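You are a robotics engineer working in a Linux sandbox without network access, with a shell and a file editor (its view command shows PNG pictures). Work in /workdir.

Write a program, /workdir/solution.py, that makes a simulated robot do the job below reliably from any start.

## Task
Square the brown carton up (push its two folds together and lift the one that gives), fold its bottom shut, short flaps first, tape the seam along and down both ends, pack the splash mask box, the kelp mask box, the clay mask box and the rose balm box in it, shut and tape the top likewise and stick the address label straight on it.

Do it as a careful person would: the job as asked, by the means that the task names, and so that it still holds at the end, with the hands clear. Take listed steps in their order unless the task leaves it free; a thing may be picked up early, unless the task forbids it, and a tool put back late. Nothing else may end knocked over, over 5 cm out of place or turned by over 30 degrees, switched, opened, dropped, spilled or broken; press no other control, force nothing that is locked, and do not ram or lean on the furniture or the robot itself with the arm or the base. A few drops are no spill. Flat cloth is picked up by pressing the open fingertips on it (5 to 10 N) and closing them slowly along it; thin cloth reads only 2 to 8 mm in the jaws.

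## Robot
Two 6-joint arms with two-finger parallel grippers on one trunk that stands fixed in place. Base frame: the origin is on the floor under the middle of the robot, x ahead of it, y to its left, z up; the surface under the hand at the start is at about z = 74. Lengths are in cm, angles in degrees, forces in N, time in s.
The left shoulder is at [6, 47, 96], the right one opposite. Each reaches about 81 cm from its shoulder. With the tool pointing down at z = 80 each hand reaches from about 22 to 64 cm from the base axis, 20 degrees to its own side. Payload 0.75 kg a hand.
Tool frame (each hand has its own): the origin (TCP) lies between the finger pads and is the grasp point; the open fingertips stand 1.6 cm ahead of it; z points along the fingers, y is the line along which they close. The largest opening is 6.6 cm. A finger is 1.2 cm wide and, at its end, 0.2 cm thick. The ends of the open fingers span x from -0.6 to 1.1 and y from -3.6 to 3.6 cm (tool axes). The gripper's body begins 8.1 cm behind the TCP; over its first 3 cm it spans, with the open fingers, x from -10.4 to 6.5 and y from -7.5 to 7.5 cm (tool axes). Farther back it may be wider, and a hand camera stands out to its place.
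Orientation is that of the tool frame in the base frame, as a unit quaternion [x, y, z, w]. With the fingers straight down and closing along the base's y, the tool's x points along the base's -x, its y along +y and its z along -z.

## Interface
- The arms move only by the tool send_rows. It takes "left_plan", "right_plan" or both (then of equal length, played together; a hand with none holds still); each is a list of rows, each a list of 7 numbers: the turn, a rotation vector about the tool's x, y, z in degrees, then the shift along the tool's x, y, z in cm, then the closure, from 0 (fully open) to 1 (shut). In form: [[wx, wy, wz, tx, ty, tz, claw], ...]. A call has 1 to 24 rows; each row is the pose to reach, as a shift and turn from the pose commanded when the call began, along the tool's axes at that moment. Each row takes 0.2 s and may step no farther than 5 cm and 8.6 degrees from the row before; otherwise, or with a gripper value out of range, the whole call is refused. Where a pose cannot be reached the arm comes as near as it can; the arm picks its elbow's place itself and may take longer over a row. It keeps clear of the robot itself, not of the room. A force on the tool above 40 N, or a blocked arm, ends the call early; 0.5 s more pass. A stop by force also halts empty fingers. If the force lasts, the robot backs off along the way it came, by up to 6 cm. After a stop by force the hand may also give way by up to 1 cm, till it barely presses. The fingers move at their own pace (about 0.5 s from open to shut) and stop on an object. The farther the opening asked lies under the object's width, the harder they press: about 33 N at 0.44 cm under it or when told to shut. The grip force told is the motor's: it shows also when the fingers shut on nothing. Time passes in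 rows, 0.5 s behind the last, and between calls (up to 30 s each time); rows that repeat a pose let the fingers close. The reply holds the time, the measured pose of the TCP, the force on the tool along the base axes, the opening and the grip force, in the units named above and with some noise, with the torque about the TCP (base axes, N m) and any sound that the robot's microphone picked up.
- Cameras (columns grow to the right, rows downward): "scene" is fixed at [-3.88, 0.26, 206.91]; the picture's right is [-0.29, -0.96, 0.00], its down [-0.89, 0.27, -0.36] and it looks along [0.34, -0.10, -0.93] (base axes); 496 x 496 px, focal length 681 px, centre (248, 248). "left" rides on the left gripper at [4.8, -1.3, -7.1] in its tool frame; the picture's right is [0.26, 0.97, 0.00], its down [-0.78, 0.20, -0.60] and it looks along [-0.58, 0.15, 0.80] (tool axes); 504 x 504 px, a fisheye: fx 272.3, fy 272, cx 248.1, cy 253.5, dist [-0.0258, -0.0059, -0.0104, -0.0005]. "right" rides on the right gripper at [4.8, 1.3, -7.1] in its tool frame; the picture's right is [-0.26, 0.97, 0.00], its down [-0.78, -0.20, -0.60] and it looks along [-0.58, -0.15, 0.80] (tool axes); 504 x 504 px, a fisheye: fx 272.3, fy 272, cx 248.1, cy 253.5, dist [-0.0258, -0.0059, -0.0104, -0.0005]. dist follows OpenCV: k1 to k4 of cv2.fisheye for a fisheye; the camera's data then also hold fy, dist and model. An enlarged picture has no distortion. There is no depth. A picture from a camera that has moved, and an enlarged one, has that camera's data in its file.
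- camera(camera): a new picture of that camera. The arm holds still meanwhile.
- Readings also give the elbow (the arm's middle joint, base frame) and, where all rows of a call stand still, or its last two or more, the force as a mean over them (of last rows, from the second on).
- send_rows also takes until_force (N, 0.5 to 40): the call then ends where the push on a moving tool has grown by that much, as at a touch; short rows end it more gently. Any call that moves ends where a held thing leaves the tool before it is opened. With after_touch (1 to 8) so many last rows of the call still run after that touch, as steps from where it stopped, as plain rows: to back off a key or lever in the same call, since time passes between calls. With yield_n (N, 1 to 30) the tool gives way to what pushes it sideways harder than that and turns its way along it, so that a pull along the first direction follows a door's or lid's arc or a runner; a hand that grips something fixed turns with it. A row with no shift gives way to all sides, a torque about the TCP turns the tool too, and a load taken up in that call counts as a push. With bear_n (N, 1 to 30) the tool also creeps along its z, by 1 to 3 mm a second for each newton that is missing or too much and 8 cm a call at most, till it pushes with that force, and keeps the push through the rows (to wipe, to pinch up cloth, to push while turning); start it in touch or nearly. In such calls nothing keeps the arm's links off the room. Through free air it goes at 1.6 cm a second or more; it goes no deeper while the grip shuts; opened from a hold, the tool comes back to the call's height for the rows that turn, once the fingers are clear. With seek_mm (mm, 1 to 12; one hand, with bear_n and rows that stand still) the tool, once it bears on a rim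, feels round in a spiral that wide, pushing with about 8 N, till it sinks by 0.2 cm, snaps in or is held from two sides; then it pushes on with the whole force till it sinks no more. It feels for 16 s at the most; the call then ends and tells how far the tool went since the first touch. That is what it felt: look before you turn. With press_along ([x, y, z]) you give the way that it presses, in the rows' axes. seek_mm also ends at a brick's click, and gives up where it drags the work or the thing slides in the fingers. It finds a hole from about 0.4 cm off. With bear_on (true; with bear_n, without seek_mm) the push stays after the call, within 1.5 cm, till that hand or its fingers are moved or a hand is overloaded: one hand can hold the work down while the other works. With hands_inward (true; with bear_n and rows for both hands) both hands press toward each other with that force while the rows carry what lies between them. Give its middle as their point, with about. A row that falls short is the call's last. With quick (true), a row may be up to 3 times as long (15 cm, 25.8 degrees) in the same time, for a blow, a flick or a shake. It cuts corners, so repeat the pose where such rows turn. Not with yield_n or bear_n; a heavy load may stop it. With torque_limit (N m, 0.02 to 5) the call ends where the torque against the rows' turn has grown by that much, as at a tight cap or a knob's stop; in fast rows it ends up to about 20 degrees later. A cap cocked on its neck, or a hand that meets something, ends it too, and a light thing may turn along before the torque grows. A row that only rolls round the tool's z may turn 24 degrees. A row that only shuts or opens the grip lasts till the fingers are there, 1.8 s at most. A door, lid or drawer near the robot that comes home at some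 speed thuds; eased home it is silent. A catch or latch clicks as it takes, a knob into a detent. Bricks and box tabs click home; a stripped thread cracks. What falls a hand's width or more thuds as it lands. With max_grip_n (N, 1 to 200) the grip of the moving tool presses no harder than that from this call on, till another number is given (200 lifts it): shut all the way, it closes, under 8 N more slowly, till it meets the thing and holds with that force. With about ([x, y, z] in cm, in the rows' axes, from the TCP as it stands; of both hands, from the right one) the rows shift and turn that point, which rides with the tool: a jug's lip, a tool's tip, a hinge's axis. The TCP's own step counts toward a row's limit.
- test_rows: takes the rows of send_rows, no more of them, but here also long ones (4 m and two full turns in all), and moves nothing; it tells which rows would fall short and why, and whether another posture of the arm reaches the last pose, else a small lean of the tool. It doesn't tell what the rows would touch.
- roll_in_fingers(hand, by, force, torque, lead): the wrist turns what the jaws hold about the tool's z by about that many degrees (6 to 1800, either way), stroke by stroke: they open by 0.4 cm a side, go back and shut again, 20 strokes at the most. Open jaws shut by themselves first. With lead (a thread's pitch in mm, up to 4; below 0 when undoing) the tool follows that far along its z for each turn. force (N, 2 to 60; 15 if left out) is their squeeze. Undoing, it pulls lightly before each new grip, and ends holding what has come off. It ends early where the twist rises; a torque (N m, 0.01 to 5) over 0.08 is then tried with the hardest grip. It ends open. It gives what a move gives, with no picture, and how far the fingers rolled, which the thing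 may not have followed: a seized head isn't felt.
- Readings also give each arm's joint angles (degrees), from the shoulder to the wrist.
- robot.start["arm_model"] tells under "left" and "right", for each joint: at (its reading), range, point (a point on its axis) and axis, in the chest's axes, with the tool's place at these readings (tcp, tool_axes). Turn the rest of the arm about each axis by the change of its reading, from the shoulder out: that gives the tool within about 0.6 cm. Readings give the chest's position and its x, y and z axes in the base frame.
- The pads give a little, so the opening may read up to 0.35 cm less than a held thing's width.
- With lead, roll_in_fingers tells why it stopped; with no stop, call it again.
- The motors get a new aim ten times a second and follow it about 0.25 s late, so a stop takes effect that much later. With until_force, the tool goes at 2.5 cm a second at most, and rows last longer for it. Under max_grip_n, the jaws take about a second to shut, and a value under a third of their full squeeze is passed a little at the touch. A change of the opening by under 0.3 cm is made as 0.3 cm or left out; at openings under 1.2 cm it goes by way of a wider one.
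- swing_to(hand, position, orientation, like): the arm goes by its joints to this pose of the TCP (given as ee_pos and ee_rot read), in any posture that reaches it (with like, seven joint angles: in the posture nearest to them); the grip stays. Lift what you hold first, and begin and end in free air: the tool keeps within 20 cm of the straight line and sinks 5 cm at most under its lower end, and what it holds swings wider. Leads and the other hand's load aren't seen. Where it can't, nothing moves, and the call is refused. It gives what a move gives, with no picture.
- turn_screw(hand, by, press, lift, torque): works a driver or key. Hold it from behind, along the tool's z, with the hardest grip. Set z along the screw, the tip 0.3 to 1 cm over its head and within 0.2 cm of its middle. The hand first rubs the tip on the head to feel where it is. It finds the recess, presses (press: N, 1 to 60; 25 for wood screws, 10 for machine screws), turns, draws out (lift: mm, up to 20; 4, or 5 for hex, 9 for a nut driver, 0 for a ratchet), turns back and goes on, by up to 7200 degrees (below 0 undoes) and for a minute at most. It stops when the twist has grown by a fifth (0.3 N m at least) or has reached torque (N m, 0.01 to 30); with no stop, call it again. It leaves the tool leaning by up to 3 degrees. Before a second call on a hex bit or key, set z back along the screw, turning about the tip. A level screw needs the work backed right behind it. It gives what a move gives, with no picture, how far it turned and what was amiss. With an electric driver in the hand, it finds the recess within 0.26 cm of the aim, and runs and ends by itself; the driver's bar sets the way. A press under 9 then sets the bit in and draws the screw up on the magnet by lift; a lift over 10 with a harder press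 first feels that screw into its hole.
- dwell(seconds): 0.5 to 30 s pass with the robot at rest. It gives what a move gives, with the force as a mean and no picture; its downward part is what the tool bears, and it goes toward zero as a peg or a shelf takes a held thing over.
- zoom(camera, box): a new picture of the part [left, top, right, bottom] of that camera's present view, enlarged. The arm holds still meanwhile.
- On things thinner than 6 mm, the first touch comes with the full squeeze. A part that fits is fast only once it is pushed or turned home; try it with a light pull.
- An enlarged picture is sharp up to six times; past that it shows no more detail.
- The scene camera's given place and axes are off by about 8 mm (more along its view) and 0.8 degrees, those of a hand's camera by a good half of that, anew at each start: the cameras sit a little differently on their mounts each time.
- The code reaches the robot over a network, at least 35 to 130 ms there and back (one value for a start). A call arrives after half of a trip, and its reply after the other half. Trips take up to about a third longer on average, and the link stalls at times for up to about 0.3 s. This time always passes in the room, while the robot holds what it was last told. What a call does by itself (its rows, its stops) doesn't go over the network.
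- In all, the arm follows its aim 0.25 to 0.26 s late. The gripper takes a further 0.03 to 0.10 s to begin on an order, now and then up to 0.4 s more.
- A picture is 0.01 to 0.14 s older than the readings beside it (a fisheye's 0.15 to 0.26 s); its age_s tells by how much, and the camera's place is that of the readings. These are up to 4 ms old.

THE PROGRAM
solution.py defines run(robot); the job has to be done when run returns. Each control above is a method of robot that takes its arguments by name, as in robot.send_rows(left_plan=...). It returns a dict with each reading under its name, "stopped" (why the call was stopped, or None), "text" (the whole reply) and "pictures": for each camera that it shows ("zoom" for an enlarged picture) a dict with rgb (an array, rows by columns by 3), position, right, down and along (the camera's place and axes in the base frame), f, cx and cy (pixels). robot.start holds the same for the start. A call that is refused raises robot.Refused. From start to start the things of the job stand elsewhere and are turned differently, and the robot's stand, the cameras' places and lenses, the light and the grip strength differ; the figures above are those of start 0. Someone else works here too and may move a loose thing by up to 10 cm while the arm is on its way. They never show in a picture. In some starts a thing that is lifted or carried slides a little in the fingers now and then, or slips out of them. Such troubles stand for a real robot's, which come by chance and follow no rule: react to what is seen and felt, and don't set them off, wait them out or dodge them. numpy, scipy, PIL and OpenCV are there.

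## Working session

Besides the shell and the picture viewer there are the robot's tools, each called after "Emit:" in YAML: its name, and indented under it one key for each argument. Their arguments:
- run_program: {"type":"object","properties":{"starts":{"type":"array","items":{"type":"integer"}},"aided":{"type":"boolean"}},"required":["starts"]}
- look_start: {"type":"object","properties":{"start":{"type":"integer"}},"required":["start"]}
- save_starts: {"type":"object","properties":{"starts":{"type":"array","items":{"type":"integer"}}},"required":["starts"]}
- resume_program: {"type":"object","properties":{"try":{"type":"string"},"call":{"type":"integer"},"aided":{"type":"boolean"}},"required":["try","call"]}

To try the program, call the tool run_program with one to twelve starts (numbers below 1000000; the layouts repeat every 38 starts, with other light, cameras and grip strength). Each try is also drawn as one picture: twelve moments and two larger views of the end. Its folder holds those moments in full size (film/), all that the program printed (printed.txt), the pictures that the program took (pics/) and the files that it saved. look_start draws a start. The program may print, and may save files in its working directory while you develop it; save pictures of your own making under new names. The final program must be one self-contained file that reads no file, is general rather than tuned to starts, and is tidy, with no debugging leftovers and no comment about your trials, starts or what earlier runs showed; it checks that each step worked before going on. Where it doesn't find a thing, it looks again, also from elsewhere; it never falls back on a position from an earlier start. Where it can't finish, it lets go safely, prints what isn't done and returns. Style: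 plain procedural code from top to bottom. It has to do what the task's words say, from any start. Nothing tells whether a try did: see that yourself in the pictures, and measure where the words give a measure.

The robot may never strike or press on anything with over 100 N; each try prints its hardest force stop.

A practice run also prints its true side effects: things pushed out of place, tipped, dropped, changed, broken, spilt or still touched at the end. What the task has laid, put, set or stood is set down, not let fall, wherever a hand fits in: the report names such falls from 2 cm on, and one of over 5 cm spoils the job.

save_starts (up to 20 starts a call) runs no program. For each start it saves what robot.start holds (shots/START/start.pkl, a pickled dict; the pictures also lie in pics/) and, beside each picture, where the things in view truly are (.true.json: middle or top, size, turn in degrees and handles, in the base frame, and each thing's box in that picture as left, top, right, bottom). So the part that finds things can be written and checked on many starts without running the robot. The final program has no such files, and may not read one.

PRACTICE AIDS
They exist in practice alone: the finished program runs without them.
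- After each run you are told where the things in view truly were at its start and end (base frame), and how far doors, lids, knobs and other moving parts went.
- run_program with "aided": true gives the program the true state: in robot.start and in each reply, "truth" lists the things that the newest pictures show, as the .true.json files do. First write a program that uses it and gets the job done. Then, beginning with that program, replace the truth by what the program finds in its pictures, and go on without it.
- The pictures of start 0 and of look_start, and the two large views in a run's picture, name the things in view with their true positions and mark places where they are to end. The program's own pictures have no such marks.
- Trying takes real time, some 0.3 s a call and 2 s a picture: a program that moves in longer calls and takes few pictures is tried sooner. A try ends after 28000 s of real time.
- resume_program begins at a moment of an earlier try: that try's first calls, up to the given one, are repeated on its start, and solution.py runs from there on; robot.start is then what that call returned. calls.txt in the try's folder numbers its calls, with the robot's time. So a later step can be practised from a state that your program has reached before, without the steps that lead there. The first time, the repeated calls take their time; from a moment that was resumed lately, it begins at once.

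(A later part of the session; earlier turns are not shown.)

```bash
cd /workdir; cat src/f_carton.py; cat src/l_plan.py
```

```text
# ---------------------------------------------------------------- watching the carton

def carton_frame():
    return on_table('carton', S.spot['carton'])


def watch():
    """Pictures of the carton from the scene camera and from both hands."""
    middle = cloud(S.parts['carton']).mean(0)
    for hand in HANDS:
        travel(hand, watching(hand, middle, 30, 26))
        grip(hand, 0)
    return glance(middle, 24, *HANDS)


def carton_model(x):
    """The carton's parts, given its x, y, yaw and corner and the angles of its upper flaps."""
    return placed(carton_shape(S.stance, x[3], x[4:]), *on_table('carton', x))


def fit_carton(x, flaps, views):
    """Fits the carton's body, then each of these upper flaps from all angles, then the whole."""
    x, around = np.array(x), others('carton')
    firm = [i for i in range(12) if i - 4 not in flaps]
    x[:4] = fit(lambda y: [carton_model(np.r_[y, x[4:]])[i] for i in firm], x[:4], (1.2, 1.2, 4, 3), views, around)[0]
    body = [carton_model(x)[i] for i in firm]
    for k in flaps:
        tries = [fit(lambda y: carton_model(np.r_[x[:4], [y[0]] * 4])[4 + k:5 + k], [angle], [5], views, body, (1, 0.3))
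                 for angle in [x[4 + k], *range(-60, 110, 12)]]
        x[4 + k] = max(tries, key=lambda t: t[1] - abs(t[0][0] - x[4 + k]) / 600)[0][0]
    return fit(carton_model, x, (0.3, 0.3, 1, 1) + (1.5 if flaps else 0.01,) * 4, views, around, (1, 0.3))


def see_carton(flaps=(), changes=(0, -12, 12)):
    """Measures the carton's place and corner and the angles of these upper flaps. If it isn't as
    expected it is sought nearby, with its corner changed by so much."""
    for _ in range(2):
        views, expected = watch(), np.r_[S.spot['carton'], S.corner, S.upper]
        results = [fit_carton(expected, flaps, views)]
        for corner in S.corner + vec(*changes):
            if max(support for _, support in results) < 0.47:
                guesses = search(lambda y: carton_model(np.r_[y, corner, S.upper]), expected, 12,
                                 S.shape['carton'][2], views, 2)
                results += [fit_carton(np.r_[guess, corner, S.upper], flaps, views) for guess in guesses]
        x, support = max(results, key=lambda result: result[1])
        S.last_fit = x, support #dev
        if support > 0.34:
            note_carton(x, S.stance, x[3], x[4:])
            return views
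    raise Failed('the carton does not look as it should')


# ---------------------------------------------------------------- squaring the carton

def dragging_ways(start, end):
    """The open fingertips on the flat carton: one hand to slide it, or both to turn it as well."""
    spots = {'right': 7.5} if abs(end[2] - start[2]) < 1 else {'left': -6, 'right': 21}
    frames = [standing(start + (end - start) * share, 'on its side') for share in np.linspace(0, 1, 4)]
    return {hand: [leaning(hand, place + axes @ vec(along, 0, 0.9), tool(-Z, -axes[:, 1]), 2, 10)
                   for place, axes in frames] for hand, along in spots.items()}


def drag_carton(x):
    """Slides the flat carton over the table under the fingertips."""
    seen = S.spot['carton']
    ways = dragging_ways(seen, x)
    park(*(set(HANDS) - set(ways)))
    for hand, way in ways.items():
        grip(hand, 0)
        travel(hand, shifted(way[0], 9 * Z))
    if not confirm('carton', glance(carton_frame()[0], 28, *ways)) or norm(S.spot['carton'] - seen) > 2:
        return
    go({hand: shifted(way[0], 1.2 * Z) for hand, way in ways.items()})
    move({hand: way[0] for hand, way in ways.items()}, step=0.5, hold=2, pushes={hand: -7 * Z for hand in ways})
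    for k in (1, 2, 3):
        move({hand: way[k] for hand, way in ways.items()}, step=1.2, angle=3, hold=2 * (k == 3),
             pushes={hand: -7 * Z + 3 * unit(way[3][0] - way[0][0]) for hand, way in ways.items()})
    for hand in ways: status(hand, 'dragged') #dev
    note('carton', x)
    ease(*ways)
    move({hand: shifted(S.aim[hand], 9 * Z) for hand in ways})
    see_carton(changes=(0,))


def fold_pose(frame, hand, corner, out=0.0, up=0.0):
    """A fingertip against the hand's fold of the carton, which stands open by that corner."""
    s = SIDE[hand]
    pitch = np.interp(corner, (45, 60), (66, 44)) if hand == 'left' else 64
    along = s * cos(pitch) * X - sin(pitch) * Z
    tip = -LENGTH / 2 * X if hand == 'left' else LENGTH / 2 * X + BREADTH * vec(cos(corner), 0, sin(corner) - sin(2))
    tip = tip - s * (0.95 + out) * X + (0.85 * cos(pitch) + up + (0.12 if hand == 'left' else 0.4)) * Z
    return leaning(hand, frame[0] + frame[1] @ tip, frame[1] @ tool(along, -s * X), most=6)


def touch_table(poses):
    """How far over these poses the hands meet the table."""
    go({hand: shifted(pose, 1.2 * Z) for hand, pose in poses.items()})
    move({hand: shifted(pose, -0.4 * Z) for hand, pose in poses.items()}, step=0.3, hold=2,
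         pushes={hand: -3 * Z for hand in poses})
    found = {hand: tip_of(hand) - pose[0] - pose[1] @ TIP for hand, pose in poses.items()}
    move({hand: shifted(pose, 1.2 * Z) for hand, pose in poses.items()}, pushes={hand: 0 * Z for hand in poses})
    return {hand: offset[2] for hand, offset in found.items()}


LIFT = (2, 4, 7, 10, 14, 20, 30, 45, 60, 75, 86), (18, 18, 18, 18, 14, 10, 8, 6, 6, 5, 4)  # corners and pushes


def lift_fold():
    """Pushes the carton's two folds together and lifts the right one till the walls stand square."""
    for hand in HANDS:
        grip(hand, 1)
        travel(hand, fold_pose(carton_frame(), hand, 2, 2, 9))
    seen, first = S.spot['carton'], S.corner if S.corner > 6 else 2
    if not confirm('carton', glance(carton_frame()[0], 28, *HANDS)) or norm(S.spot['carton'] - seen) > 2:
        return
    frame = carton_frame()
    u = frame[1][:, 0]
    level = touch_table({'left': fold_pose(frame, 'left', 2, 1.8, -0.12),
                         'right': fold_pose(frame, 'right', 2, 1.8, -0.4)})
    go({hand: fold_pose(frame, hand, first, 1.2, level[hand]) for hand in HANDS}, step=0.4)
    move({hand: fold_pose(frame, hand, first, -1, level[hand]) for hand in HANDS}, step=0.3, hold=1)
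    out = {hand: -1 + SIDE[hand] * lag(hand) @ u if first == 2 else -0.5 for hand in HANDS}
    log('level', vec(*level.values()), 'out', vec(*out.values())) #dev
    for corner in [first] + [corner for corner in LIFT[0] if corner > first]:
        goals = {hand: fold_pose(frame, hand, corner, out[hand], level[hand]) for hand in HANDS}
        push = np.interp(corner, *LIFT) * unit(goals['left'][0] - goals['right'][0])
        lifted = move(goals, step=0.5 if corner < 20 else 1, angle=4, hold=3 if corner == 2 else 0,
                      pushes={'left': -(push @ u) * u, 'right': push}) and min(lag(h)[2] for h in HANDS) > -2.5
        if corner in (2, 14, 86) or not lifted: status('left', corner); status('right'); tell() #dev
        if not lifted:
            break
    move({'left': [fold_pose(frame, 'left', corner, 3, 1), fold_pose(frame, 'left', corner, 12, 18)]},
         pushes={'left': 0 * Z})
    if lifted:
        for corner, push in ((100, 5), (115, 4), (134, 4)):
            move({'right': [fold_pose(frame, 'right', a, out['right'], level['right']) for a in (corner - 7, corner)]},
                 step=0.8, pushes={'right': -push * Z - 0.2 * push * u * (corner < 120)})
        status('right'); tell() #dev
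        dwell(20)
        move({'right': [fold_pose(frame, 'right', a, out['right'], level['right']) for a in range(128, 94, -8)]},
             step=0.8, pushes={'right': -2 * Z})
    shift('right', 3 * (Z if lifted else u), step=0.5, pushes={'right': 0 * Z})
    shift('right', 8 * Z)
    note_carton(S.spot['carton'], 'on its side', 90, OPEN)
    see_carton(changes=(0, -88, -12, 12, -24, -36, -48, -60, -72))


# ---------------------------------------------------------------- standing it on its flaps

def standing_way(start, corner, end, slant):
    """The left hand's poses that take the carton from its side onto its flaps, and the carton's.
    The fingers lie on the flap at that slant."""
    first = attach(start, (BREADTH / 2 * vec(cos(corner), 0, sin(corner)) + CARD * Z, np.column_stack([X, Z, -Y])))
    parts = carton_parts(corner, OPEN, OPEN)
    points, frames = cloud(parts), [first]
    for place, axes in [first] + between(first, end, 8):
        frames.append((vec(*place[:2], S.table + 3 - (points @ axes[2]).min()), axes))
    hold = attach((parts[6][1], parts[6][2] * vec(-1, -1, 1)), by_tip(vec(-1.8, 0, 3.8), jaws(about_y(-slant) @ -Z, Y)))
    way = [attach(frame, hold) for frame in frames + [end]]
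    place, axes = way[0]
    before = place - 2.5 * axes[:, 2] - 3.5 * start[1][:, 1], turn(15 * np.cross(Z, axes[:, 2])) @ axes
    return [before, *way, shifted(way[-1], 3 * Z - 7 * way[-1][1][:, 2])], frames


def stand_carton(x):
    """Turns the carton from its side onto its top flaps by the upper one of its bottom flaps."""
    for _ in range(3):
        way = standing_way(carton_frame(), S.corner, standing(x, 'on its flaps'))[0]
        park('right')
        grip('left', 0.3)
        travel('left', way[0])
        go({'left': way[1]}, step=2)
        grip('left', 1)
        status('left', 'pinched') #dev
        if 0.08 < width('left') < 0.9:
            move({'left': way[2:-2]}, step=2, angle=5)
            settle('left')
            move({'left': shifted(way[-2], -0.2 * Z)}, step=0.8)
            status('left', 'down'); tell() #dev
            grip('left', 0.3)
            move({'left': way[-1]})
            note_carton(x, 'on its flaps', S.corner, OPEN)
            see_carton(flaps=range(4))
            return
        grip('left', 0.3)
        move({'left': way[0]})
        see_carton()
    raise Failed('the fingers miss the flap')


# ---------------------------------------------------------------- planning the room

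def needs(ways, cartons):
    """The room that is left, by the arms' limits and the things that must stay, when the hands go
    these ways, each with its opening, and the carton takes up these parts; and the space that it takes."""
    room = min([6] + [leeway(hand, way) for hand, _, way in ways])
    space = cartons + [part for _, opening, way in ways for pose in way for part in hand_parts(pose, opening)]
    if room > 0 and space:
        room = min(room, gap_between(space, others('carton', *BOXES)), off_platform(cloud(space)) + 0.5)
    return room, space


def stood(x, stance, upper=OPEN):
    return placed(carton_shape(stance, 90, upper), *standing(x, stance))


def turning_needs(x):
    steps = overturning_way(x)
    steps = [apart(steps[0], 3), *steps[::2], apart(steps[-1], 3)]
    rolling = [part for roll in (30, 60, 120, 150) for part in placed(
        carton_parts(90, SHUT, OPEN), vec(*x[:2], S.table + 24), about_z(x[2]) @ about_y(-roll))]
    return needs([(hand, 6.6, [poses[hand] for poses in steps]) for hand in HANDS], stood(x, 'upright') + rolling)


def squaring_needs(x):
    frame = standing(x, 'on its side')
    ways = [('left', 0, [fold_pose(frame, 'left', *step) for step in ((2, 2, 9), (2, 2), (86,), (86, 12, 18))]),
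            ('right', 0, [fold_pose(frame, 'right', *step) for step in ((2, 2, 9), (2, 2), (45,), (90,), (134,))])]
    way, frames = standing_way(frame, 90, standing(S.taping - SPIN, 'on its flaps'))
    return needs(ways + [('left', 4.6, way)], placed(lying(2), *frame)
                 + [part for pose in frames[::2] for part in placed(carton_parts(90, OPEN, OPEN), *pose)])


def dragging_needs(start, end):
    """The flat carton is first slid and then turned."""
    legs = [(a, b) for a, b in zip((start, vec(*end[:2], start[2])), (vec(*end[:2], start[2]), end)) if norm(b - a) > 1]
    return needs([(hand, 6.6, way) for leg in legs for hand, way in dragging_ways(*leg).items()],
                 [part for leg in legs for x in on_the_way(*leg)[1:] for part in model_of('carton')(x)])


def squaring_spot():
    """The nearest spot to drag the flat carton to, from which the hands can square it and stand it up."""
    here = S.spot['carton']
    spots = [vec(x, y, here[2] + turned) for x in np.arange(S.near + 8, 56, 2.0) for y in np.arange(-20, 8, 2.0)
             for turned in (0, 12, -12, 24, -24, 36, -36)]
    for x in sorted(spots, key=lambda x: norm(x[:2] - here[:2]) + abs(x[2] - here[2])):
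        if squaring_needs(x)[0] > 2 and dragging_needs(here, x)[0] > 0.5:
            return x
    raise Failed('there is no place to square the carton up')


def plan():
    """Chooses where the carton is taped, turned over and packed; the space for all that is kept free."""
    S.taping = vec(max(38, S.near + 10.5), -10.5, -34)
    spots = [vec(x, y, yaw) for x in np.arange(max(38, S.near + 7), 45, 1.5) for y in range(-12, -1, 2)
             for yaw in (0, 5, -5)]
    S.turning = max(spots, key=lambda x: min(2.5, turning_needs(x)[0]) - 0.02 * norm(x - vec(41, -6, 0)))
    spots = [vec(max(37, S.near + 8.5), y, -27) for y in range(-2, -11, -1)]
    S.packing = max(spots, key=lambda x: min(2, needs([], stood(x, 'upright') + stood(x - SPIN, 'upright'))[0]))
    S.open_carton = stood(S.packing, 'upright', (-42, 0, -42, 0))
    stops = [S.taping - SPIN, S.taping + SPIN, S.turning, S.packing - SPIN, S.packing, S.taping]
    S.later = turning_needs(S.turning)[1] + hand_parts(gun_grip(S.spot['gun']), 6.6) \
        + [part for leg in zip(stops, stops[1:]) for x in on_the_way(*leg) for part in stood(x, 'upright')[:4]] \
        + [part for along, lean in ((WALL_WAY + 4, -5), (-WALL_WAY, 48), (-WALL_WAY - 5, 24))
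           for part in placed(GUN, *gun_frame(standing(S.taping, 'upright'), vec(along, 0, -1), lean))]
    choices = []
    for S.row in (1, -1):
        S.packings = {name: packings(standing(S.packing, 'upright'), S.open_carton, name, 2) for name in BOXES}
        hands = [len({option[0] for option in options}) for options in S.packings.values()]
        choices.append((min(hands), sum(hands) + sum(packable(name, S.spot[name]) for name in BOXES), S.row, S.packings))
    S.row, S.packings = max(choices, key=lambda choice: choice[:3])[2:]
    log('plan F', S.turning, '%.1f' % turning_needs(S.turning)[0], 'P', S.packing, 'row', S.row, [''.join(sorted({o[0][0] for o in v})) for v in S.packings.values()]) #dev


def make_room(needed):
    """Moves the boxes out of the space that is needed now. Where it can be done they go to spots
    that are never needed and from which they can be packed."""
    for _ in range(14):
        loose = [name for name in BOXES if name not in S.packed]
        in_way = [name for name in loose if gap_between(S.parts[name], needed) < 0.5]
        astray = in_way + [name for name in loose if name not in in_way
                           and (gap_between(S.parts[name], S.later) < 0.5 or not packable(name, S.spot[name]))]
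        if any(shift_box(name, needed + S.later, packable) for name in astray) \
                or any(drag_box(name) for name in astray if not grips_at(name, S.spot[name])):
            continue
        if not in_way:
            return
        if not any(shift_box(name, keep_out) for keep_out in (needed + S.later, needed) for name in in_way):
            break
    raise Failed('there is no room to work')


# ---------------------------------------------------------------- the job

def square_carton():
    """Drags the flat carton to where both hands reach it, clears the space round it and squares it up."""
    for _ in range(8):
        here = S.spot['carton']
        if abs(S.corner - 90) < 10:
            return
        room, space = squaring_needs(here)
        log('squaring room %.1f' % room) #dev
        if room > 0.8 or S.corner > 8:
            make_room(space + S.later)
            lift_fold()
        else:
            x = squaring_spot()
            log('squaring spot', here, x) #dev
            make_room(dragging_needs(here, x)[1])
            drag_carton(vec(*x[:2], here[2]) if norm(x[:2] - here[:2]) > 3 else x)
    raise Failed('the carton does not stay square')


def shut_bottom():
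    if S.stance == 'on its side':
        stand_carton(S.taping - SPIN)
    fold_flaps(S.taping)


def free_hands():
    """Lifts both hands clear and puts down what they hold."""
    dwell(1)
    for hand in HANDS:
        forget(hand)
        if hand not in S.carrying and width(hand) < 1:
            grip(hand, 0.75)
        shift(hand, 8 * Z, step=2)
    for hand, name in list(S.carrying.items()):
        park(OTHER[hand])
        if name == 'gun':
            return_gun()
        else:
            set_down(name, hand, S.spot[name])
    park(*HANDS)


STEPS = [('find the things', survey), ('plan the room', plan), ('square the carton up', square_carton),
         ('fold its bottom shut', shut_bottom), ('tape the bottom', tape_seam), ('turn the carton over', turn_over),
         ('pack the boxes', pack_boxes), ('fold the top shut', lambda: fold_flaps(S.packing)),
         ('tape the top', tape_seam), ('stick the label on', stick_label)]


def attempt(step):
    """Does a step, and after a mishap frees the hands, looks at the carton and tries again."""
    for tries in range(3):
        try:
            if tries and hasattr(S, 'taping'):
                see_carton(flaps=() if S.stance == 'on its side' else range(4))
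            step()
            return True
        except (Failed, S.robot.Refused) as trouble:
            print(f'Trouble: {trouble}.')
            log('TROUBLE', trouble, S.reply['t']) #dev
        try:
            free_hands()
        except (Failed, S.robot.Refused) as trouble:
            print(f'Trouble in freeing the hands: {trouble}.')
            log('TROUBLE freeing', trouble, S.reply['t']) #dev
    return False


def run(robot):
    begin(robot)
    return finish(0) #dev
def finish(first, last=99): #dev
    for k, (text, step) in enumerate(STEPS):
        if not first <= k <= last: continue #dev
        log('==', k, text, S.reply['t'], 'cpu %d' % time.process_time()) #dev
        if not attempt(step):
            print('Not done: ' + ', '.join(text for text, _ in STEPS[k:]) + '.')
            return
        save(f's{k}') #dev
    park(*HANDS)
    print('The carton is packed, taped and labelled.')
```

```bash
cd /workdir; cat src/b_vision.py src/c_fit.py
```

```text
# ---------------------------------------------------------------- solids

def solid(points):
    """The convex hull of some points: its corners, its faces' planes and short pieces of its edges,
    each with its middle, half its length and the normals of its two faces."""
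    points = np.array(points, float)
    hull, pieces = ConvexHull(points), []
    for i, others in enumerate(hull.neighbors):
        for j in others:
            faces = hull.equations[[i, j], :3]
            if i < j and faces[0] @ faces[1] < 0.9999:
                a, b = points[np.intersect1d(hull.simplices[i], hull.simplices[j])]
                n = round(norm(b - a) / 2.4 + 0.1)
                pieces += [(a + (b - a) * (k + 0.5) / n, (b - a) / 2 / n, *faces) for k in range(n)]
    pieces, middle = np.array(pieces).reshape(-1, 4, 3), points.mean(0)
    return SimpleNamespace(corners=points, planes=np.unique(hull.equations.round(5), axis=0), pieces=pieces,
                           points=np.vstack([points, pieces[:, 0]]), middle=middle,
                           radius=np.linalg.norm(points - middle, axis=1).max())


def corners(xs, ys, zs):
    return [(x, y, z) for x in xs for y in ys for z in zs]


def block(xs, ys, zs):
    return solid(corners(xs, ys, zs))


def drum(x, y, radius, zs, sides=20):
    return solid([(x + radius * cos(a), y + radius * sin(a), z)
                  for a in np.arange(sides) * 360 / sides for z in zs])


def first_hit(parts, origin, rays):
    """How far each ray goes till it meets one of the parts, each a solid with its place and axes."""
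    hit = np.full(len(rays), np.inf)
    for shape, place, axes in parts:
        height = shape.planes[:, :3] @ (axes.T @ (origin - place)) + shape.planes[:, 3]
        slope = rays @ (axes @ shape.planes[:, :3].T) + 1e-12
        t = -height / slope
        enter, leave = np.where(slope < 0, t, -np.inf).max(1), np.where(slope > 0, t, np.inf).min(1)
        hit = np.where((enter < leave) & (enter > 0), np.minimum(hit, enter), hit)
    return hit


FINGER = {s: solid(corners((-0.8, 1.3), (-0.2 * s, 0.5 * s), (1.8,))
                   + corners((-2.9, 2.9), (-0.2 * s, 3.6 * s), (-4,))
                   + corners((-3.2, 3.2), (-0.2 * s, 4.4 * s), (-8,))) for s in (1, -1)}
PALM = [block((-3.5, 3.5), (-7.5, 7.5), (-11, -7.6)), block((-10.4, -3), (-2.6, 2.6), (-13.5, -8)),
        block((-3.5, 3.5), (-3.5, 3.5), (-23, -11)), block((3.5, 6.5), (-3, 3), (-9.5, -7))]
LINK = block((-4.5, 4.5), (-4.5, 4.5), (-3, 33))


def hand_parts(pose, opening):
    place, axes = pose
    return [(FINGER[s], place + axes[:, 1] * s * opening / 2, axes) for s in (1, -1)] \
        + [(shape, place, axes) for shape in PALM]


def links(hand, q):
    _, joint_axes, points = chain(hand, q)
    return [(LINK, a, jaws(b - a, joint_axes[1])) for a, b in (points[1:3], points[2:4])]


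def arm_parts(camera, reply):
    """The arms as that camera sees them."""
    parts = []
    for hand in HANDS:
        q = read_joints(hand, reply) + S.zero[hand]
        parts += hand_parts(forward(hand, q), reply[hand + '_width'])[:-1 if hand == camera else None]
        parts += links(hand, q)
    return parts


# ---------------------------------------------------------------- cameras

def place_camera(view, zero, mount):
    """The camera's true place and axes, given the errors of the joints and of its mount."""
    if view.camera == 'scene':
        return view.told[0] + mount[:3], turn(mount[3:]) @ view.told[1]
    place, axes = read_pose(view.camera, view.reply)
    true_place, true_axes = true_pose(view.camera, view.reply, zero)
    return (true_place + true_axes @ (axes.T @ (view.told[0] - place) + mount[:3]),
            true_axes @ turn(mount[3:]) @ axes.T @ view.told[1])


def prepare(view):
    """Works out where the picture was taken from and where the arms hide the room."""
    view.origin, view.axes = place_camera(view, S.zero.get(view.camera), S.mount[view.camera])
    height, breadth = view.rgb.shape[:2]
    grid = np.stack(np.meshgrid(np.arange(2, breadth, 4), np.arange(2, height, 4)), -1)
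    depth = first_hit(arm_parts(view.camera, view.reply), view.origin, rays_of(view, grid.reshape(-1, 2)))
    depth = np.minimum(depth, 1000).reshape(grid.shape[:2]).astype(np.float32)
    if view.dist is not None:
        depth[np.linalg.norm(grid - view.centre, axis=-1) > 272] = 0
    view.depth = cv2.erode(depth, np.ones((3, 3), np.uint8))
    view.tone = cv2.GaussianBlur(np.log(view.rgb.astype(np.float32) + 30), (0, 0), 0.7)
    return view


def picture(camera, box=None):
    if box is None:
        data = S.robot.camera(camera=camera)['pictures'][camera]
    else:
        data = S.robot.zoom(camera=camera, box=[int(round(v)) for v in box])['pictures']['zoom']
    axes = Rotation.from_matrix(np.column_stack([data['right'], data['down'], data['along']])).as_matrix()
    return prepare(SimpleNamespace(
        camera=camera, rgb=np.array(data['rgb']), told=(vec(*data['position']), axes),
        reply={key: value for key, value in S.reply.items() if key.startswith(HANDS)},
        focal=vec(data['f'], data.get('fy') or data['f']), centre=vec(data['cx'], data['cy']),
        dist=data['dist'] if data.get('model') == 'fisheye' else None))


def overview(middle, radius):
    """An enlarged picture of that part of the room from the scene camera."""
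    size = S.scene.rgb.shape[0]
    half = min(radius * S.scene.focal[0] / norm(middle - S.scene.origin), size / 2 - 1)
    spot = np.clip(project(S.scene, middle), half, size - half)
    return picture('scene', [*(spot - half), *(spot + half)])


def bulge(view, angle):
    return 1 + sum(k * angle ** (2 * i + 2) for i, k in enumerate(view.dist))


def project(view, points):
    q = (points - view.origin) @ view.axes
    if view.dist is None:
        return view.centre + view.focal * q[..., :2] / np.maximum(q[..., 2:], 1e-3)
    radius = np.linalg.norm(q[..., :2], axis=-1, keepdims=True) + 1e-9
    angle = np.minimum(np.arctan2(radius, q[..., 2:]), 1.35)
    return view.centre + view.focal * q[..., :2] / radius * angle * bulge(view, angle)


def rays_of(view, pixels):
    q = (pixels - view.centre) / view.focal
    if view.dist is None:
        return unit(np.column_stack([q, np.ones(len(q))])) @ view.axes.T
    angle = radius = np.linalg.norm(q, axis=-1, keepdims=True) + 1e-9
    for _ in range(8):
        angle = np.minimum(radius / bulge(view, angle), 1.35)
    return np.hstack([q / radius * np.sin(angle), np.cos(angle)]) @ view.axes.T


def sample(image, pixels):
    pixels = (pixels - 0.5).astype(np.float32)
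    return cv2.remap(image, pixels[..., 0], pixels[..., 1], cv2.INTER_LINEAR, borderMode=cv2.BORDER_REPLICATE)


def in_sight(view, points, pixels):
    inside = ((pixels > 3) & (pixels < vec(*view.rgb.shape[1::-1]) - 3)).all(-1)
    cell = np.clip(pixels // 4, 0, vec(*view.depth.shape[::-1]) - 1).astype(int)
    return inside & (view.depth[cell[..., 1], cell[..., 0]] > np.linalg.norm(points - view.origin, axis=-1))


def looking(hand, eye, target, up=Z):
    """The tool's pose that puts the hand's camera at `eye`, facing `target`."""
    s = SIDE[hand]
    axes = tool(target - eye, -up) @ tool(vec(-0.58, 0.15 * s, 0.8), vec(-0.78, 0.2 * s, -0.6)).T
    return eye - axes @ vec(4.8, -1.3 * s, -7.1), axes


# ---------------------------------------------------------------- calibration

AWAY = vec(-20, -20, 105, 0, 85, 0)
SURVEY = [(47, -24, 138, -47, 45, -13), (76, 40, 51, -28, 94, 30), (70, 26, 56, -11, 69, 107),
          (62, 52, 34, -53, 93, -35), (68, 39, 51, -62, 72, -134), (30, 10, 80, 0, 75, -40),
          (4, 32, 68, 49, 110, -24), (7, 35, 50, 54, 106, 28), (6, 16, 91, 73, 72, 56),
          (-3, -15, 144, 79, 65, -26), (13, -31, 144, 56, 53, -12), (8, -12, 100, 0, 100, 8)]


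def features(view):
    mask = cv2.resize((view.depth > 900).astype(np.uint8), view.rgb.shape[1::-1])
    finder = cv2.SIFT_create(1500, contrastThreshold=0.015, enable_precise_upscale=True)
    spots, looks = finder.detectAndCompute(cv2.cvtColor(view.rgb, cv2.COLOR_RGB2GRAY), mask)
    if len(spots) < 2:
        return np.zeros((2, 2)), np.zeros((2, 128), np.float32)
    return np.array([spot.pt for spot in spots]) + 0.5, np.sqrt(looks / looks.sum(1, keepdims=True))


def link_features(views, found, tolerance, ratio):
    """Chains like features whose rays meet: the view, the landmark and the ray of each sighting."""
    rays = [rays_of(view, spots) for view, (spots, _) in zip(views, found)]
    first = np.cumsum([0] + [len(r) for r in rays])
    links = []
    for a in range(len(views)):
        for b in range(a):
            likeness = found[a][1] @ found[b][1].T
            i, j = np.arange(len(likeness)), likeness.argmax(1)
            best, mutual = likeness[i, j], likeness.argmax(0)[j] == i
            likeness[i, j] = -1
            keep = mutual & (1 - best < ratio ** 2 * (1 - likeness.max(1)))
            i, j = i[keep], j[keep]
            u, v, base = rays[a][i], rays[b][j], views[b].origin - views[a].origin
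            uv = (u * v).sum(1)
            s = (u @ base - uv * (v @ base)) / np.maximum(1 - uv ** 2, 1e-6)
            t = s * uv - v @ base
            gap = np.linalg.norm(u * s[:, None] - v * t[:, None] - base, axis=1)
            keep = (s > 5) & (t > 5) & (gap < np.radians(tolerance) * (s + t))
            if keep.sum() >= 4:
                links.append([i[keep] + first[a], j[keep] + first[b]])
    if not links:
        raise Failed('the cameras show too little to measure the arms by')
    links = np.hstack(links)
    mark = connected_components(coo_matrix((np.ones(links.shape[1]), links), (first[-1],) * 2), False)[1]
    owner = np.repeat(np.arange(len(views)), np.diff(first))
    count, distinct = np.bincount(mark), np.bincount(np.unique(mark * 100 + owner) // 100)
    keep = (count[mark] >= 3) & (distinct[mark] >= 0.8 * count[mark])
    owner = owner[keep]
    own_rays = np.einsum('ni,nij->nj', np.vstack(rays)[keep], np.array([v.axes for v in views])[owner])
    return owner, np.unique(mark[keep], return_inverse=True)[1], own_rays


def totals(index, values, shape):
    out = np.zeros(shape + values.shape[1:])
    np.add.at(out, index, values)
    return out


def split_errors(x):
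    return {'left': x[:6], 'right': x[6:12]}, {'left': x[12:18], 'right': x[18:24], 'scene': x[24:]}


def adjust(views, owner, mark, own_rays, x, tolerances):
    """Bundle adjustment of the landmarks, the joints' zero errors and the cameras' mounts."""
    spread = np.r_[[0.8, 0.6, 0.5, 2, 2, 2] * 2, ([0.4] * 3 + [0.25] * 3) * 2, [0.7] * 6]

    def cameras(errors):
        zero, mount = split_errors(errors)
        poses = [place_camera(view, zero.get(view.camera), mount[view.camera]) for view in views]
        return np.array([pose[0] for pose in poses]), np.array([pose[1] for pose in poses])

    origins, axes = cameras(x)
    effect = np.column_stack([
        np.hstack([o - origins, rotvec(a @ axes.swapaxes(1, 2))]).ravel() / 0.01
        for o, a in map(cameras, x + 0.01 * np.eye(len(x)))])
    n, m, points = mark.max() + 1, len(views), None
    for tolerance in np.radians(tolerances):
        origins, axes = cameras(x)
        start, ray = origins[owner], np.einsum('nij,nj->ni', axes[owner], own_rays)
        if points is None:
            across = np.eye(3) - ray[:, :, None] * ray[:, None]
            points = np.linalg.solve(totals(mark, across, (n,)) + 1e-7 * np.eye(3),
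                                     totals(mark, across @ start[..., None], (n,)))[..., 0]
        distance = np.linalg.norm(points[mark] - start, axis=1)[:, None]
        toward = (points[mark] - start) / distance
        miss = (toward - ray)[..., None]
        weight = 1 / (tolerance ** 2 + (miss ** 2).sum(1, keepdims=True))
        by_point = (np.eye(3) - toward[:, :, None] * toward[:, None]) / distance[..., None]
        by_view = np.concatenate([-by_point, np.radians(np.cross(np.eye(3), ray[:, None]))], 2)
        point_t, view_t = by_point.swapaxes(1, 2) * weight, by_view.swapaxes(1, 2) * weight
        own = totals(mark, point_t @ by_point, (n,))
        own = np.linalg.inv(own + 1e-4 * np.eye(3) * (1 + np.trace(own, axis1=1, axis2=2))[:, None, None])
        pull = totals(mark, point_t @ miss, (n,))
        shared = totals((owner, mark), view_t @ by_point, (m, n))
        passed, shared = (a.swapaxes(1, 2).reshape(6 * m, -1) for a in (shared @ own, shared))
        normal = block_diag(*totals(owner, view_t @ by_view, (m,))) - passed @ shared.T
        slope = totals(owner, view_t @ miss, (m,)).ravel() - passed @ pull.ravel()
        change = -np.linalg.solve(effect.T @ normal @ effect + np.diag(spread ** -2),
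                                  effect.T @ slope + x / spread ** 2)
        x = x + change
        points = points - (own @ (pull + (shared.T @ effect @ change).reshape(n, 3, 1)))[..., 0]
    return x, points, np.linalg.norm(miss[..., 0], axis=1) < np.radians(0.25)


def solve_errors(views):
    found = [features(view) for view in views]
    x = np.zeros(30)
    for links, tolerances in (((6, 0.75), np.geomspace(3, 0.12, 12)), ((0.3, 0.88), np.geomspace(0.3, 0.1, 8))):
        owner, mark, own_rays = link_features(views, found, *links)
        x, points, fits = adjust(views, owner, mark, own_rays, x, tolerances)
        S.zero, S.mount = split_errors(x)
        for view in views:
            prepare(view)
    S.landmarks = points[np.bincount(mark, fits) >= 4]
    return np.bincount(owner, fits, len(views))


def calibrate():
    """Looks at the table from many postures and works out the errors of the arms and cameras."""
    swing({hand: [AWAY] for hand in HANDS})
    S.scene = picture('scene')
    views = [S.scene, overview(vec(55, 0, TABLE), 28)]
    for nudge in (0, 5):
        for hand in HANDS:
            for q in SURVEY:
                swing({hand: [vec(*q) + nudge * vec(0, -1, 0, 1, 0, 1)]})
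                dwell(0.5)
                views.append(picture(hand))
            swing({hand: [AWAY]})
        good = solve_errors(views) >= 25
        for hand in HANDS:
            forget(hand)
        seen = [view.camera for view, ok in zip(views, good) if ok]
        if 'scene' in seen and min(seen.count(hand) for hand in HANDS) >= 7:
            return views
    raise Failed('the cameras show too little to measure the arms by')



# ---------------------------------------------------------------- fitting shapes to pictures

def outline(parts):
    pieces = [shape.pieces @ axes.T for shape, _, axes in parts]
    for own, (_, place, _) in zip(pieces, parts):
        own[:, 0] += place
    return np.concatenate(pieces)


def facing(view, pieces, parts):
    """Which pieces of edges the parts themselves leave open to the camera."""
    middle, _, a, b = pieces.swapaxes(0, 1)
    back = view.origin - middle
    one, other = (a * back).sum(1) > 0, (b * back).sum(1) > 0
    return np.where((a * b).sum(1) < 0.8, one | other, one ^ other) \
        & (first_hit(parts, view.origin, -unit(back)) > np.linalg.norm(back, axis=1) - 0.3)


def edges_near(view, pieces, shifts):
    """The picture's edges beside each piece: how far off (pixels) and how clear they are, how far
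    each of the shifts moves the piece across itself, and how exact a match can be."""
    line = project(view, pieces[:, :1] + pieces[:, 1:2] * np.linspace(-0.8, 0.8, 7)[:, None])
    across = unit(line[:, -1] - line[:, 0] + 1e-9)[:, ::-1] * vec(1, -1)
    effect = ((project(view, pieces[:, 0] + 0.01 * shifts) - line[:, 3]) * across).sum(-1).T / 0.01
    exact = np.hypot(0.7, 0.08 * view.focal[0] / np.linalg.norm(pieces[:, 0] - view.origin, axis=1))
    span = 2.5 * np.linalg.norm(effect, axis=1) + 3 * exact
    offsets = np.arange(-2 - int(min(span.max(), 70)), 3 + int(min(span.max(), 70)))
    pixels = line[:, None] + across[:, None, None] * offsets[:, None, None]
    tone = sample(view.tone, pixels.reshape(len(line), -1, 2)).reshape(len(line), -1, 7, 3)
    steps = np.sort(tone[:, 2:] - tone[:, :-2], axis=2)[:, :, 2:5].mean(2)
    slope = np.linalg.norm(steps, axis=-1)
    before, at, after = slope[:, :-2], slope[:, 1:-1], slope[:, 2:]
    peak = (at > before) & (at >= after) & (at > 0.025) & (np.abs(offsets[2:-2]) < span[:, None])
    where = offsets[2:-2] + (after - before) / np.maximum(4 * at - 2 * before - 2 * after, 1e-6) * peak
    clear = peak * at / (at + 0.06)
    best = np.argsort(-clear, axis=1)[:, :5]
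    return np.take_along_axis(where, best, 1), np.take_along_axis(clear, best, 1), effect, exact


def sightings(model, x, spread, views, around):
    parts = model(x)
    pieces = outline(parts)
    shifts = np.array([outline(model(x + 0.01 * d))[:, 0] - pieces[:, 0] for d in np.diag(spread)]) / 0.01
    found = []
    for view in views:
        ends = project(view, pieces[:, :1] + pieces[:, 1:2] * vec(-1, 0, 1)[:, None])
        keep = np.flatnonzero(in_sight(view, pieces[:, 0], ends[:, 1])
                              & (np.linalg.norm(ends[:, 2] - ends[:, 0], axis=1) > 5))
        keep = keep[facing(view, pieces[keep], parts + list(around))]
        if len(keep):
            found.append(edges_near(view, pieces[keep], shifts[:, keep]))
    return [np.concatenate(column) for column in zip(*found)]


def fit(model, x, spread, views, around=(), scales=(1, 0.35, 0.1)):
    """Moves a model's parameters, by about their spread at most, till its edges lie on those of the
    pictures. Returns them and how well the pictures bear them out, from 0 to 1."""
    x, spread, chance = np.array(x, float), np.array(spread, float), np.random.default_rng(0)
    gone, support = np.zeros(len(x)), 0.0
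    for scale in scales:
        seen = sightings(model, x, spread * scale, views, around)
        if not seen:
            return x, 0.0
        where, clear, effect, exact = seen
        blur = np.hypot(exact, 0.25 * np.linalg.norm(effect, axis=1))

        def matches(step, tolerance):
            return clear * np.exp(-0.5 * (((step @ effect.T)[..., None] - where) / tolerance[:, None]) ** 2)

        trials = np.vstack([np.zeros(len(x)), chance.normal(size=(300, len(x)))])
        step = trials[np.argmax(matches(trials, blur).max(2).sum(1) - 0.5 * ((gone + trials * scale) ** 2).sum(1))]
        for share in (1, 1, 0.6, 0.3, 0.1, 0):
            tolerance = exact + share * (blur - exact)
            match = matches(step, tolerance)
            aim = where[np.arange(len(where)), match.argmax(1)]
            weighed = effect.T * match.max(1) / tolerance ** 2
            step = np.linalg.solve(weighed @ effect + scale ** 2 * np.eye(len(x)), weighed @ aim - scale * gone)
        x, gone = x + step * scale * spread, gone + step * scale
        support = matches(step, 1.3 * exact).max(1).sum() / (len(where) + 4)
    return x, float(support)


def edge_maps(view, grain):
    """How clear a straight edge lies near each pixel, for twelve directions; grain is in pixels."""
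    shrink = max(1.0, grain / 3)
    tone = cv2.resize(view.tone, None, fx=1 / shrink, fy=1 / shrink, interpolation=cv2.INTER_AREA)
    dx, dy = cv2.Sobel(tone, -1, 1, 0) / 4, cv2.Sobel(tone, -1, 0, 1) / 4
    maps = []
    for angle in np.arange(12) * 15:
        stroke = np.zeros((9, 9), np.float32)
        for t in np.linspace(-4, 4, 17):
            stroke[round(4 + t * sin(angle)), round(4 + t * cos(angle))] += 1 / 17
        across, along = (np.linalg.norm(cv2.filter2D(dx * a + dy * b, -1, stroke), axis=-1)
                         for a, b in ((sin(angle), -cos(angle)), (cos(angle), sin(angle))))
        slope = np.maximum(across - along, 0).astype(np.float32)
        clear = cv2.GaussianBlur(slope / (slope + 0.06), (0, 0), 1.0)
        maps.append(clear - 0.4 * cv2.GaussianBlur(clear, (0, 0), 5))
    return np.array(maps), shrink


def search(model, middle, radius, yaws, views, count=6):
    """The likeliest places and turns, within the radius, of a model with the parameters x, y and yaw."""
    ticks = np.arange(-radius, radius + 0.1, 0.6)
    grid = np.array([[(x, y, 0)] for x in ticks for y in ticks if np.hypot(x, y) <= radius])
    total, number = np.zeros((2, len(yaws), len(grid)))
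    for view in views:
        maps, shrink = edge_maps(view, 0.7 * view.focal[0] / norm(vec(*middle[:2], TABLE) - view.origin))
        for k, yaw in enumerate(yaws):
            parts = model(vec(*middle[:2], yaw))
            pieces = outline(parts)
            pieces = pieces[facing(view, pieces, parts)]
            pieces = pieces[::1 + len(pieces) // 50]
            points = grid + pieces[:, 0]
            pixels = project(view, points)
            way = project(view, points + pieces[:, 1]) - pixels
            direction = np.round(np.degrees(np.arctan2(way[..., 1], way[..., 0])) / 15).astype(int) % 12
            seen = in_sight(view, points, pixels)
            cell = np.clip(pixels / shrink, 0, vec(*maps.shape[:0:-1]) - 1).astype(int)
            total[k] += (maps[direction, cell[..., 1], cell[..., 0]] * seen).sum(1)
            number[k] += seen.sum(1)
    score, found = total / (number + 0.3 * number.max() + 1), []
    for _ in range(count):
        k, i = np.unravel_index(score.argmax(), score.shape)
        found.append(vec(*(middle[:2] + grid[i, 0, :2]), yaws[k]))
        score[np.ix_(np.abs(wrap(yaws - yaws[k], 180)) < 25, np.linalg.norm(grid[:, 0] - grid[i], axis=1) < 2)] = -1
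    return found
```

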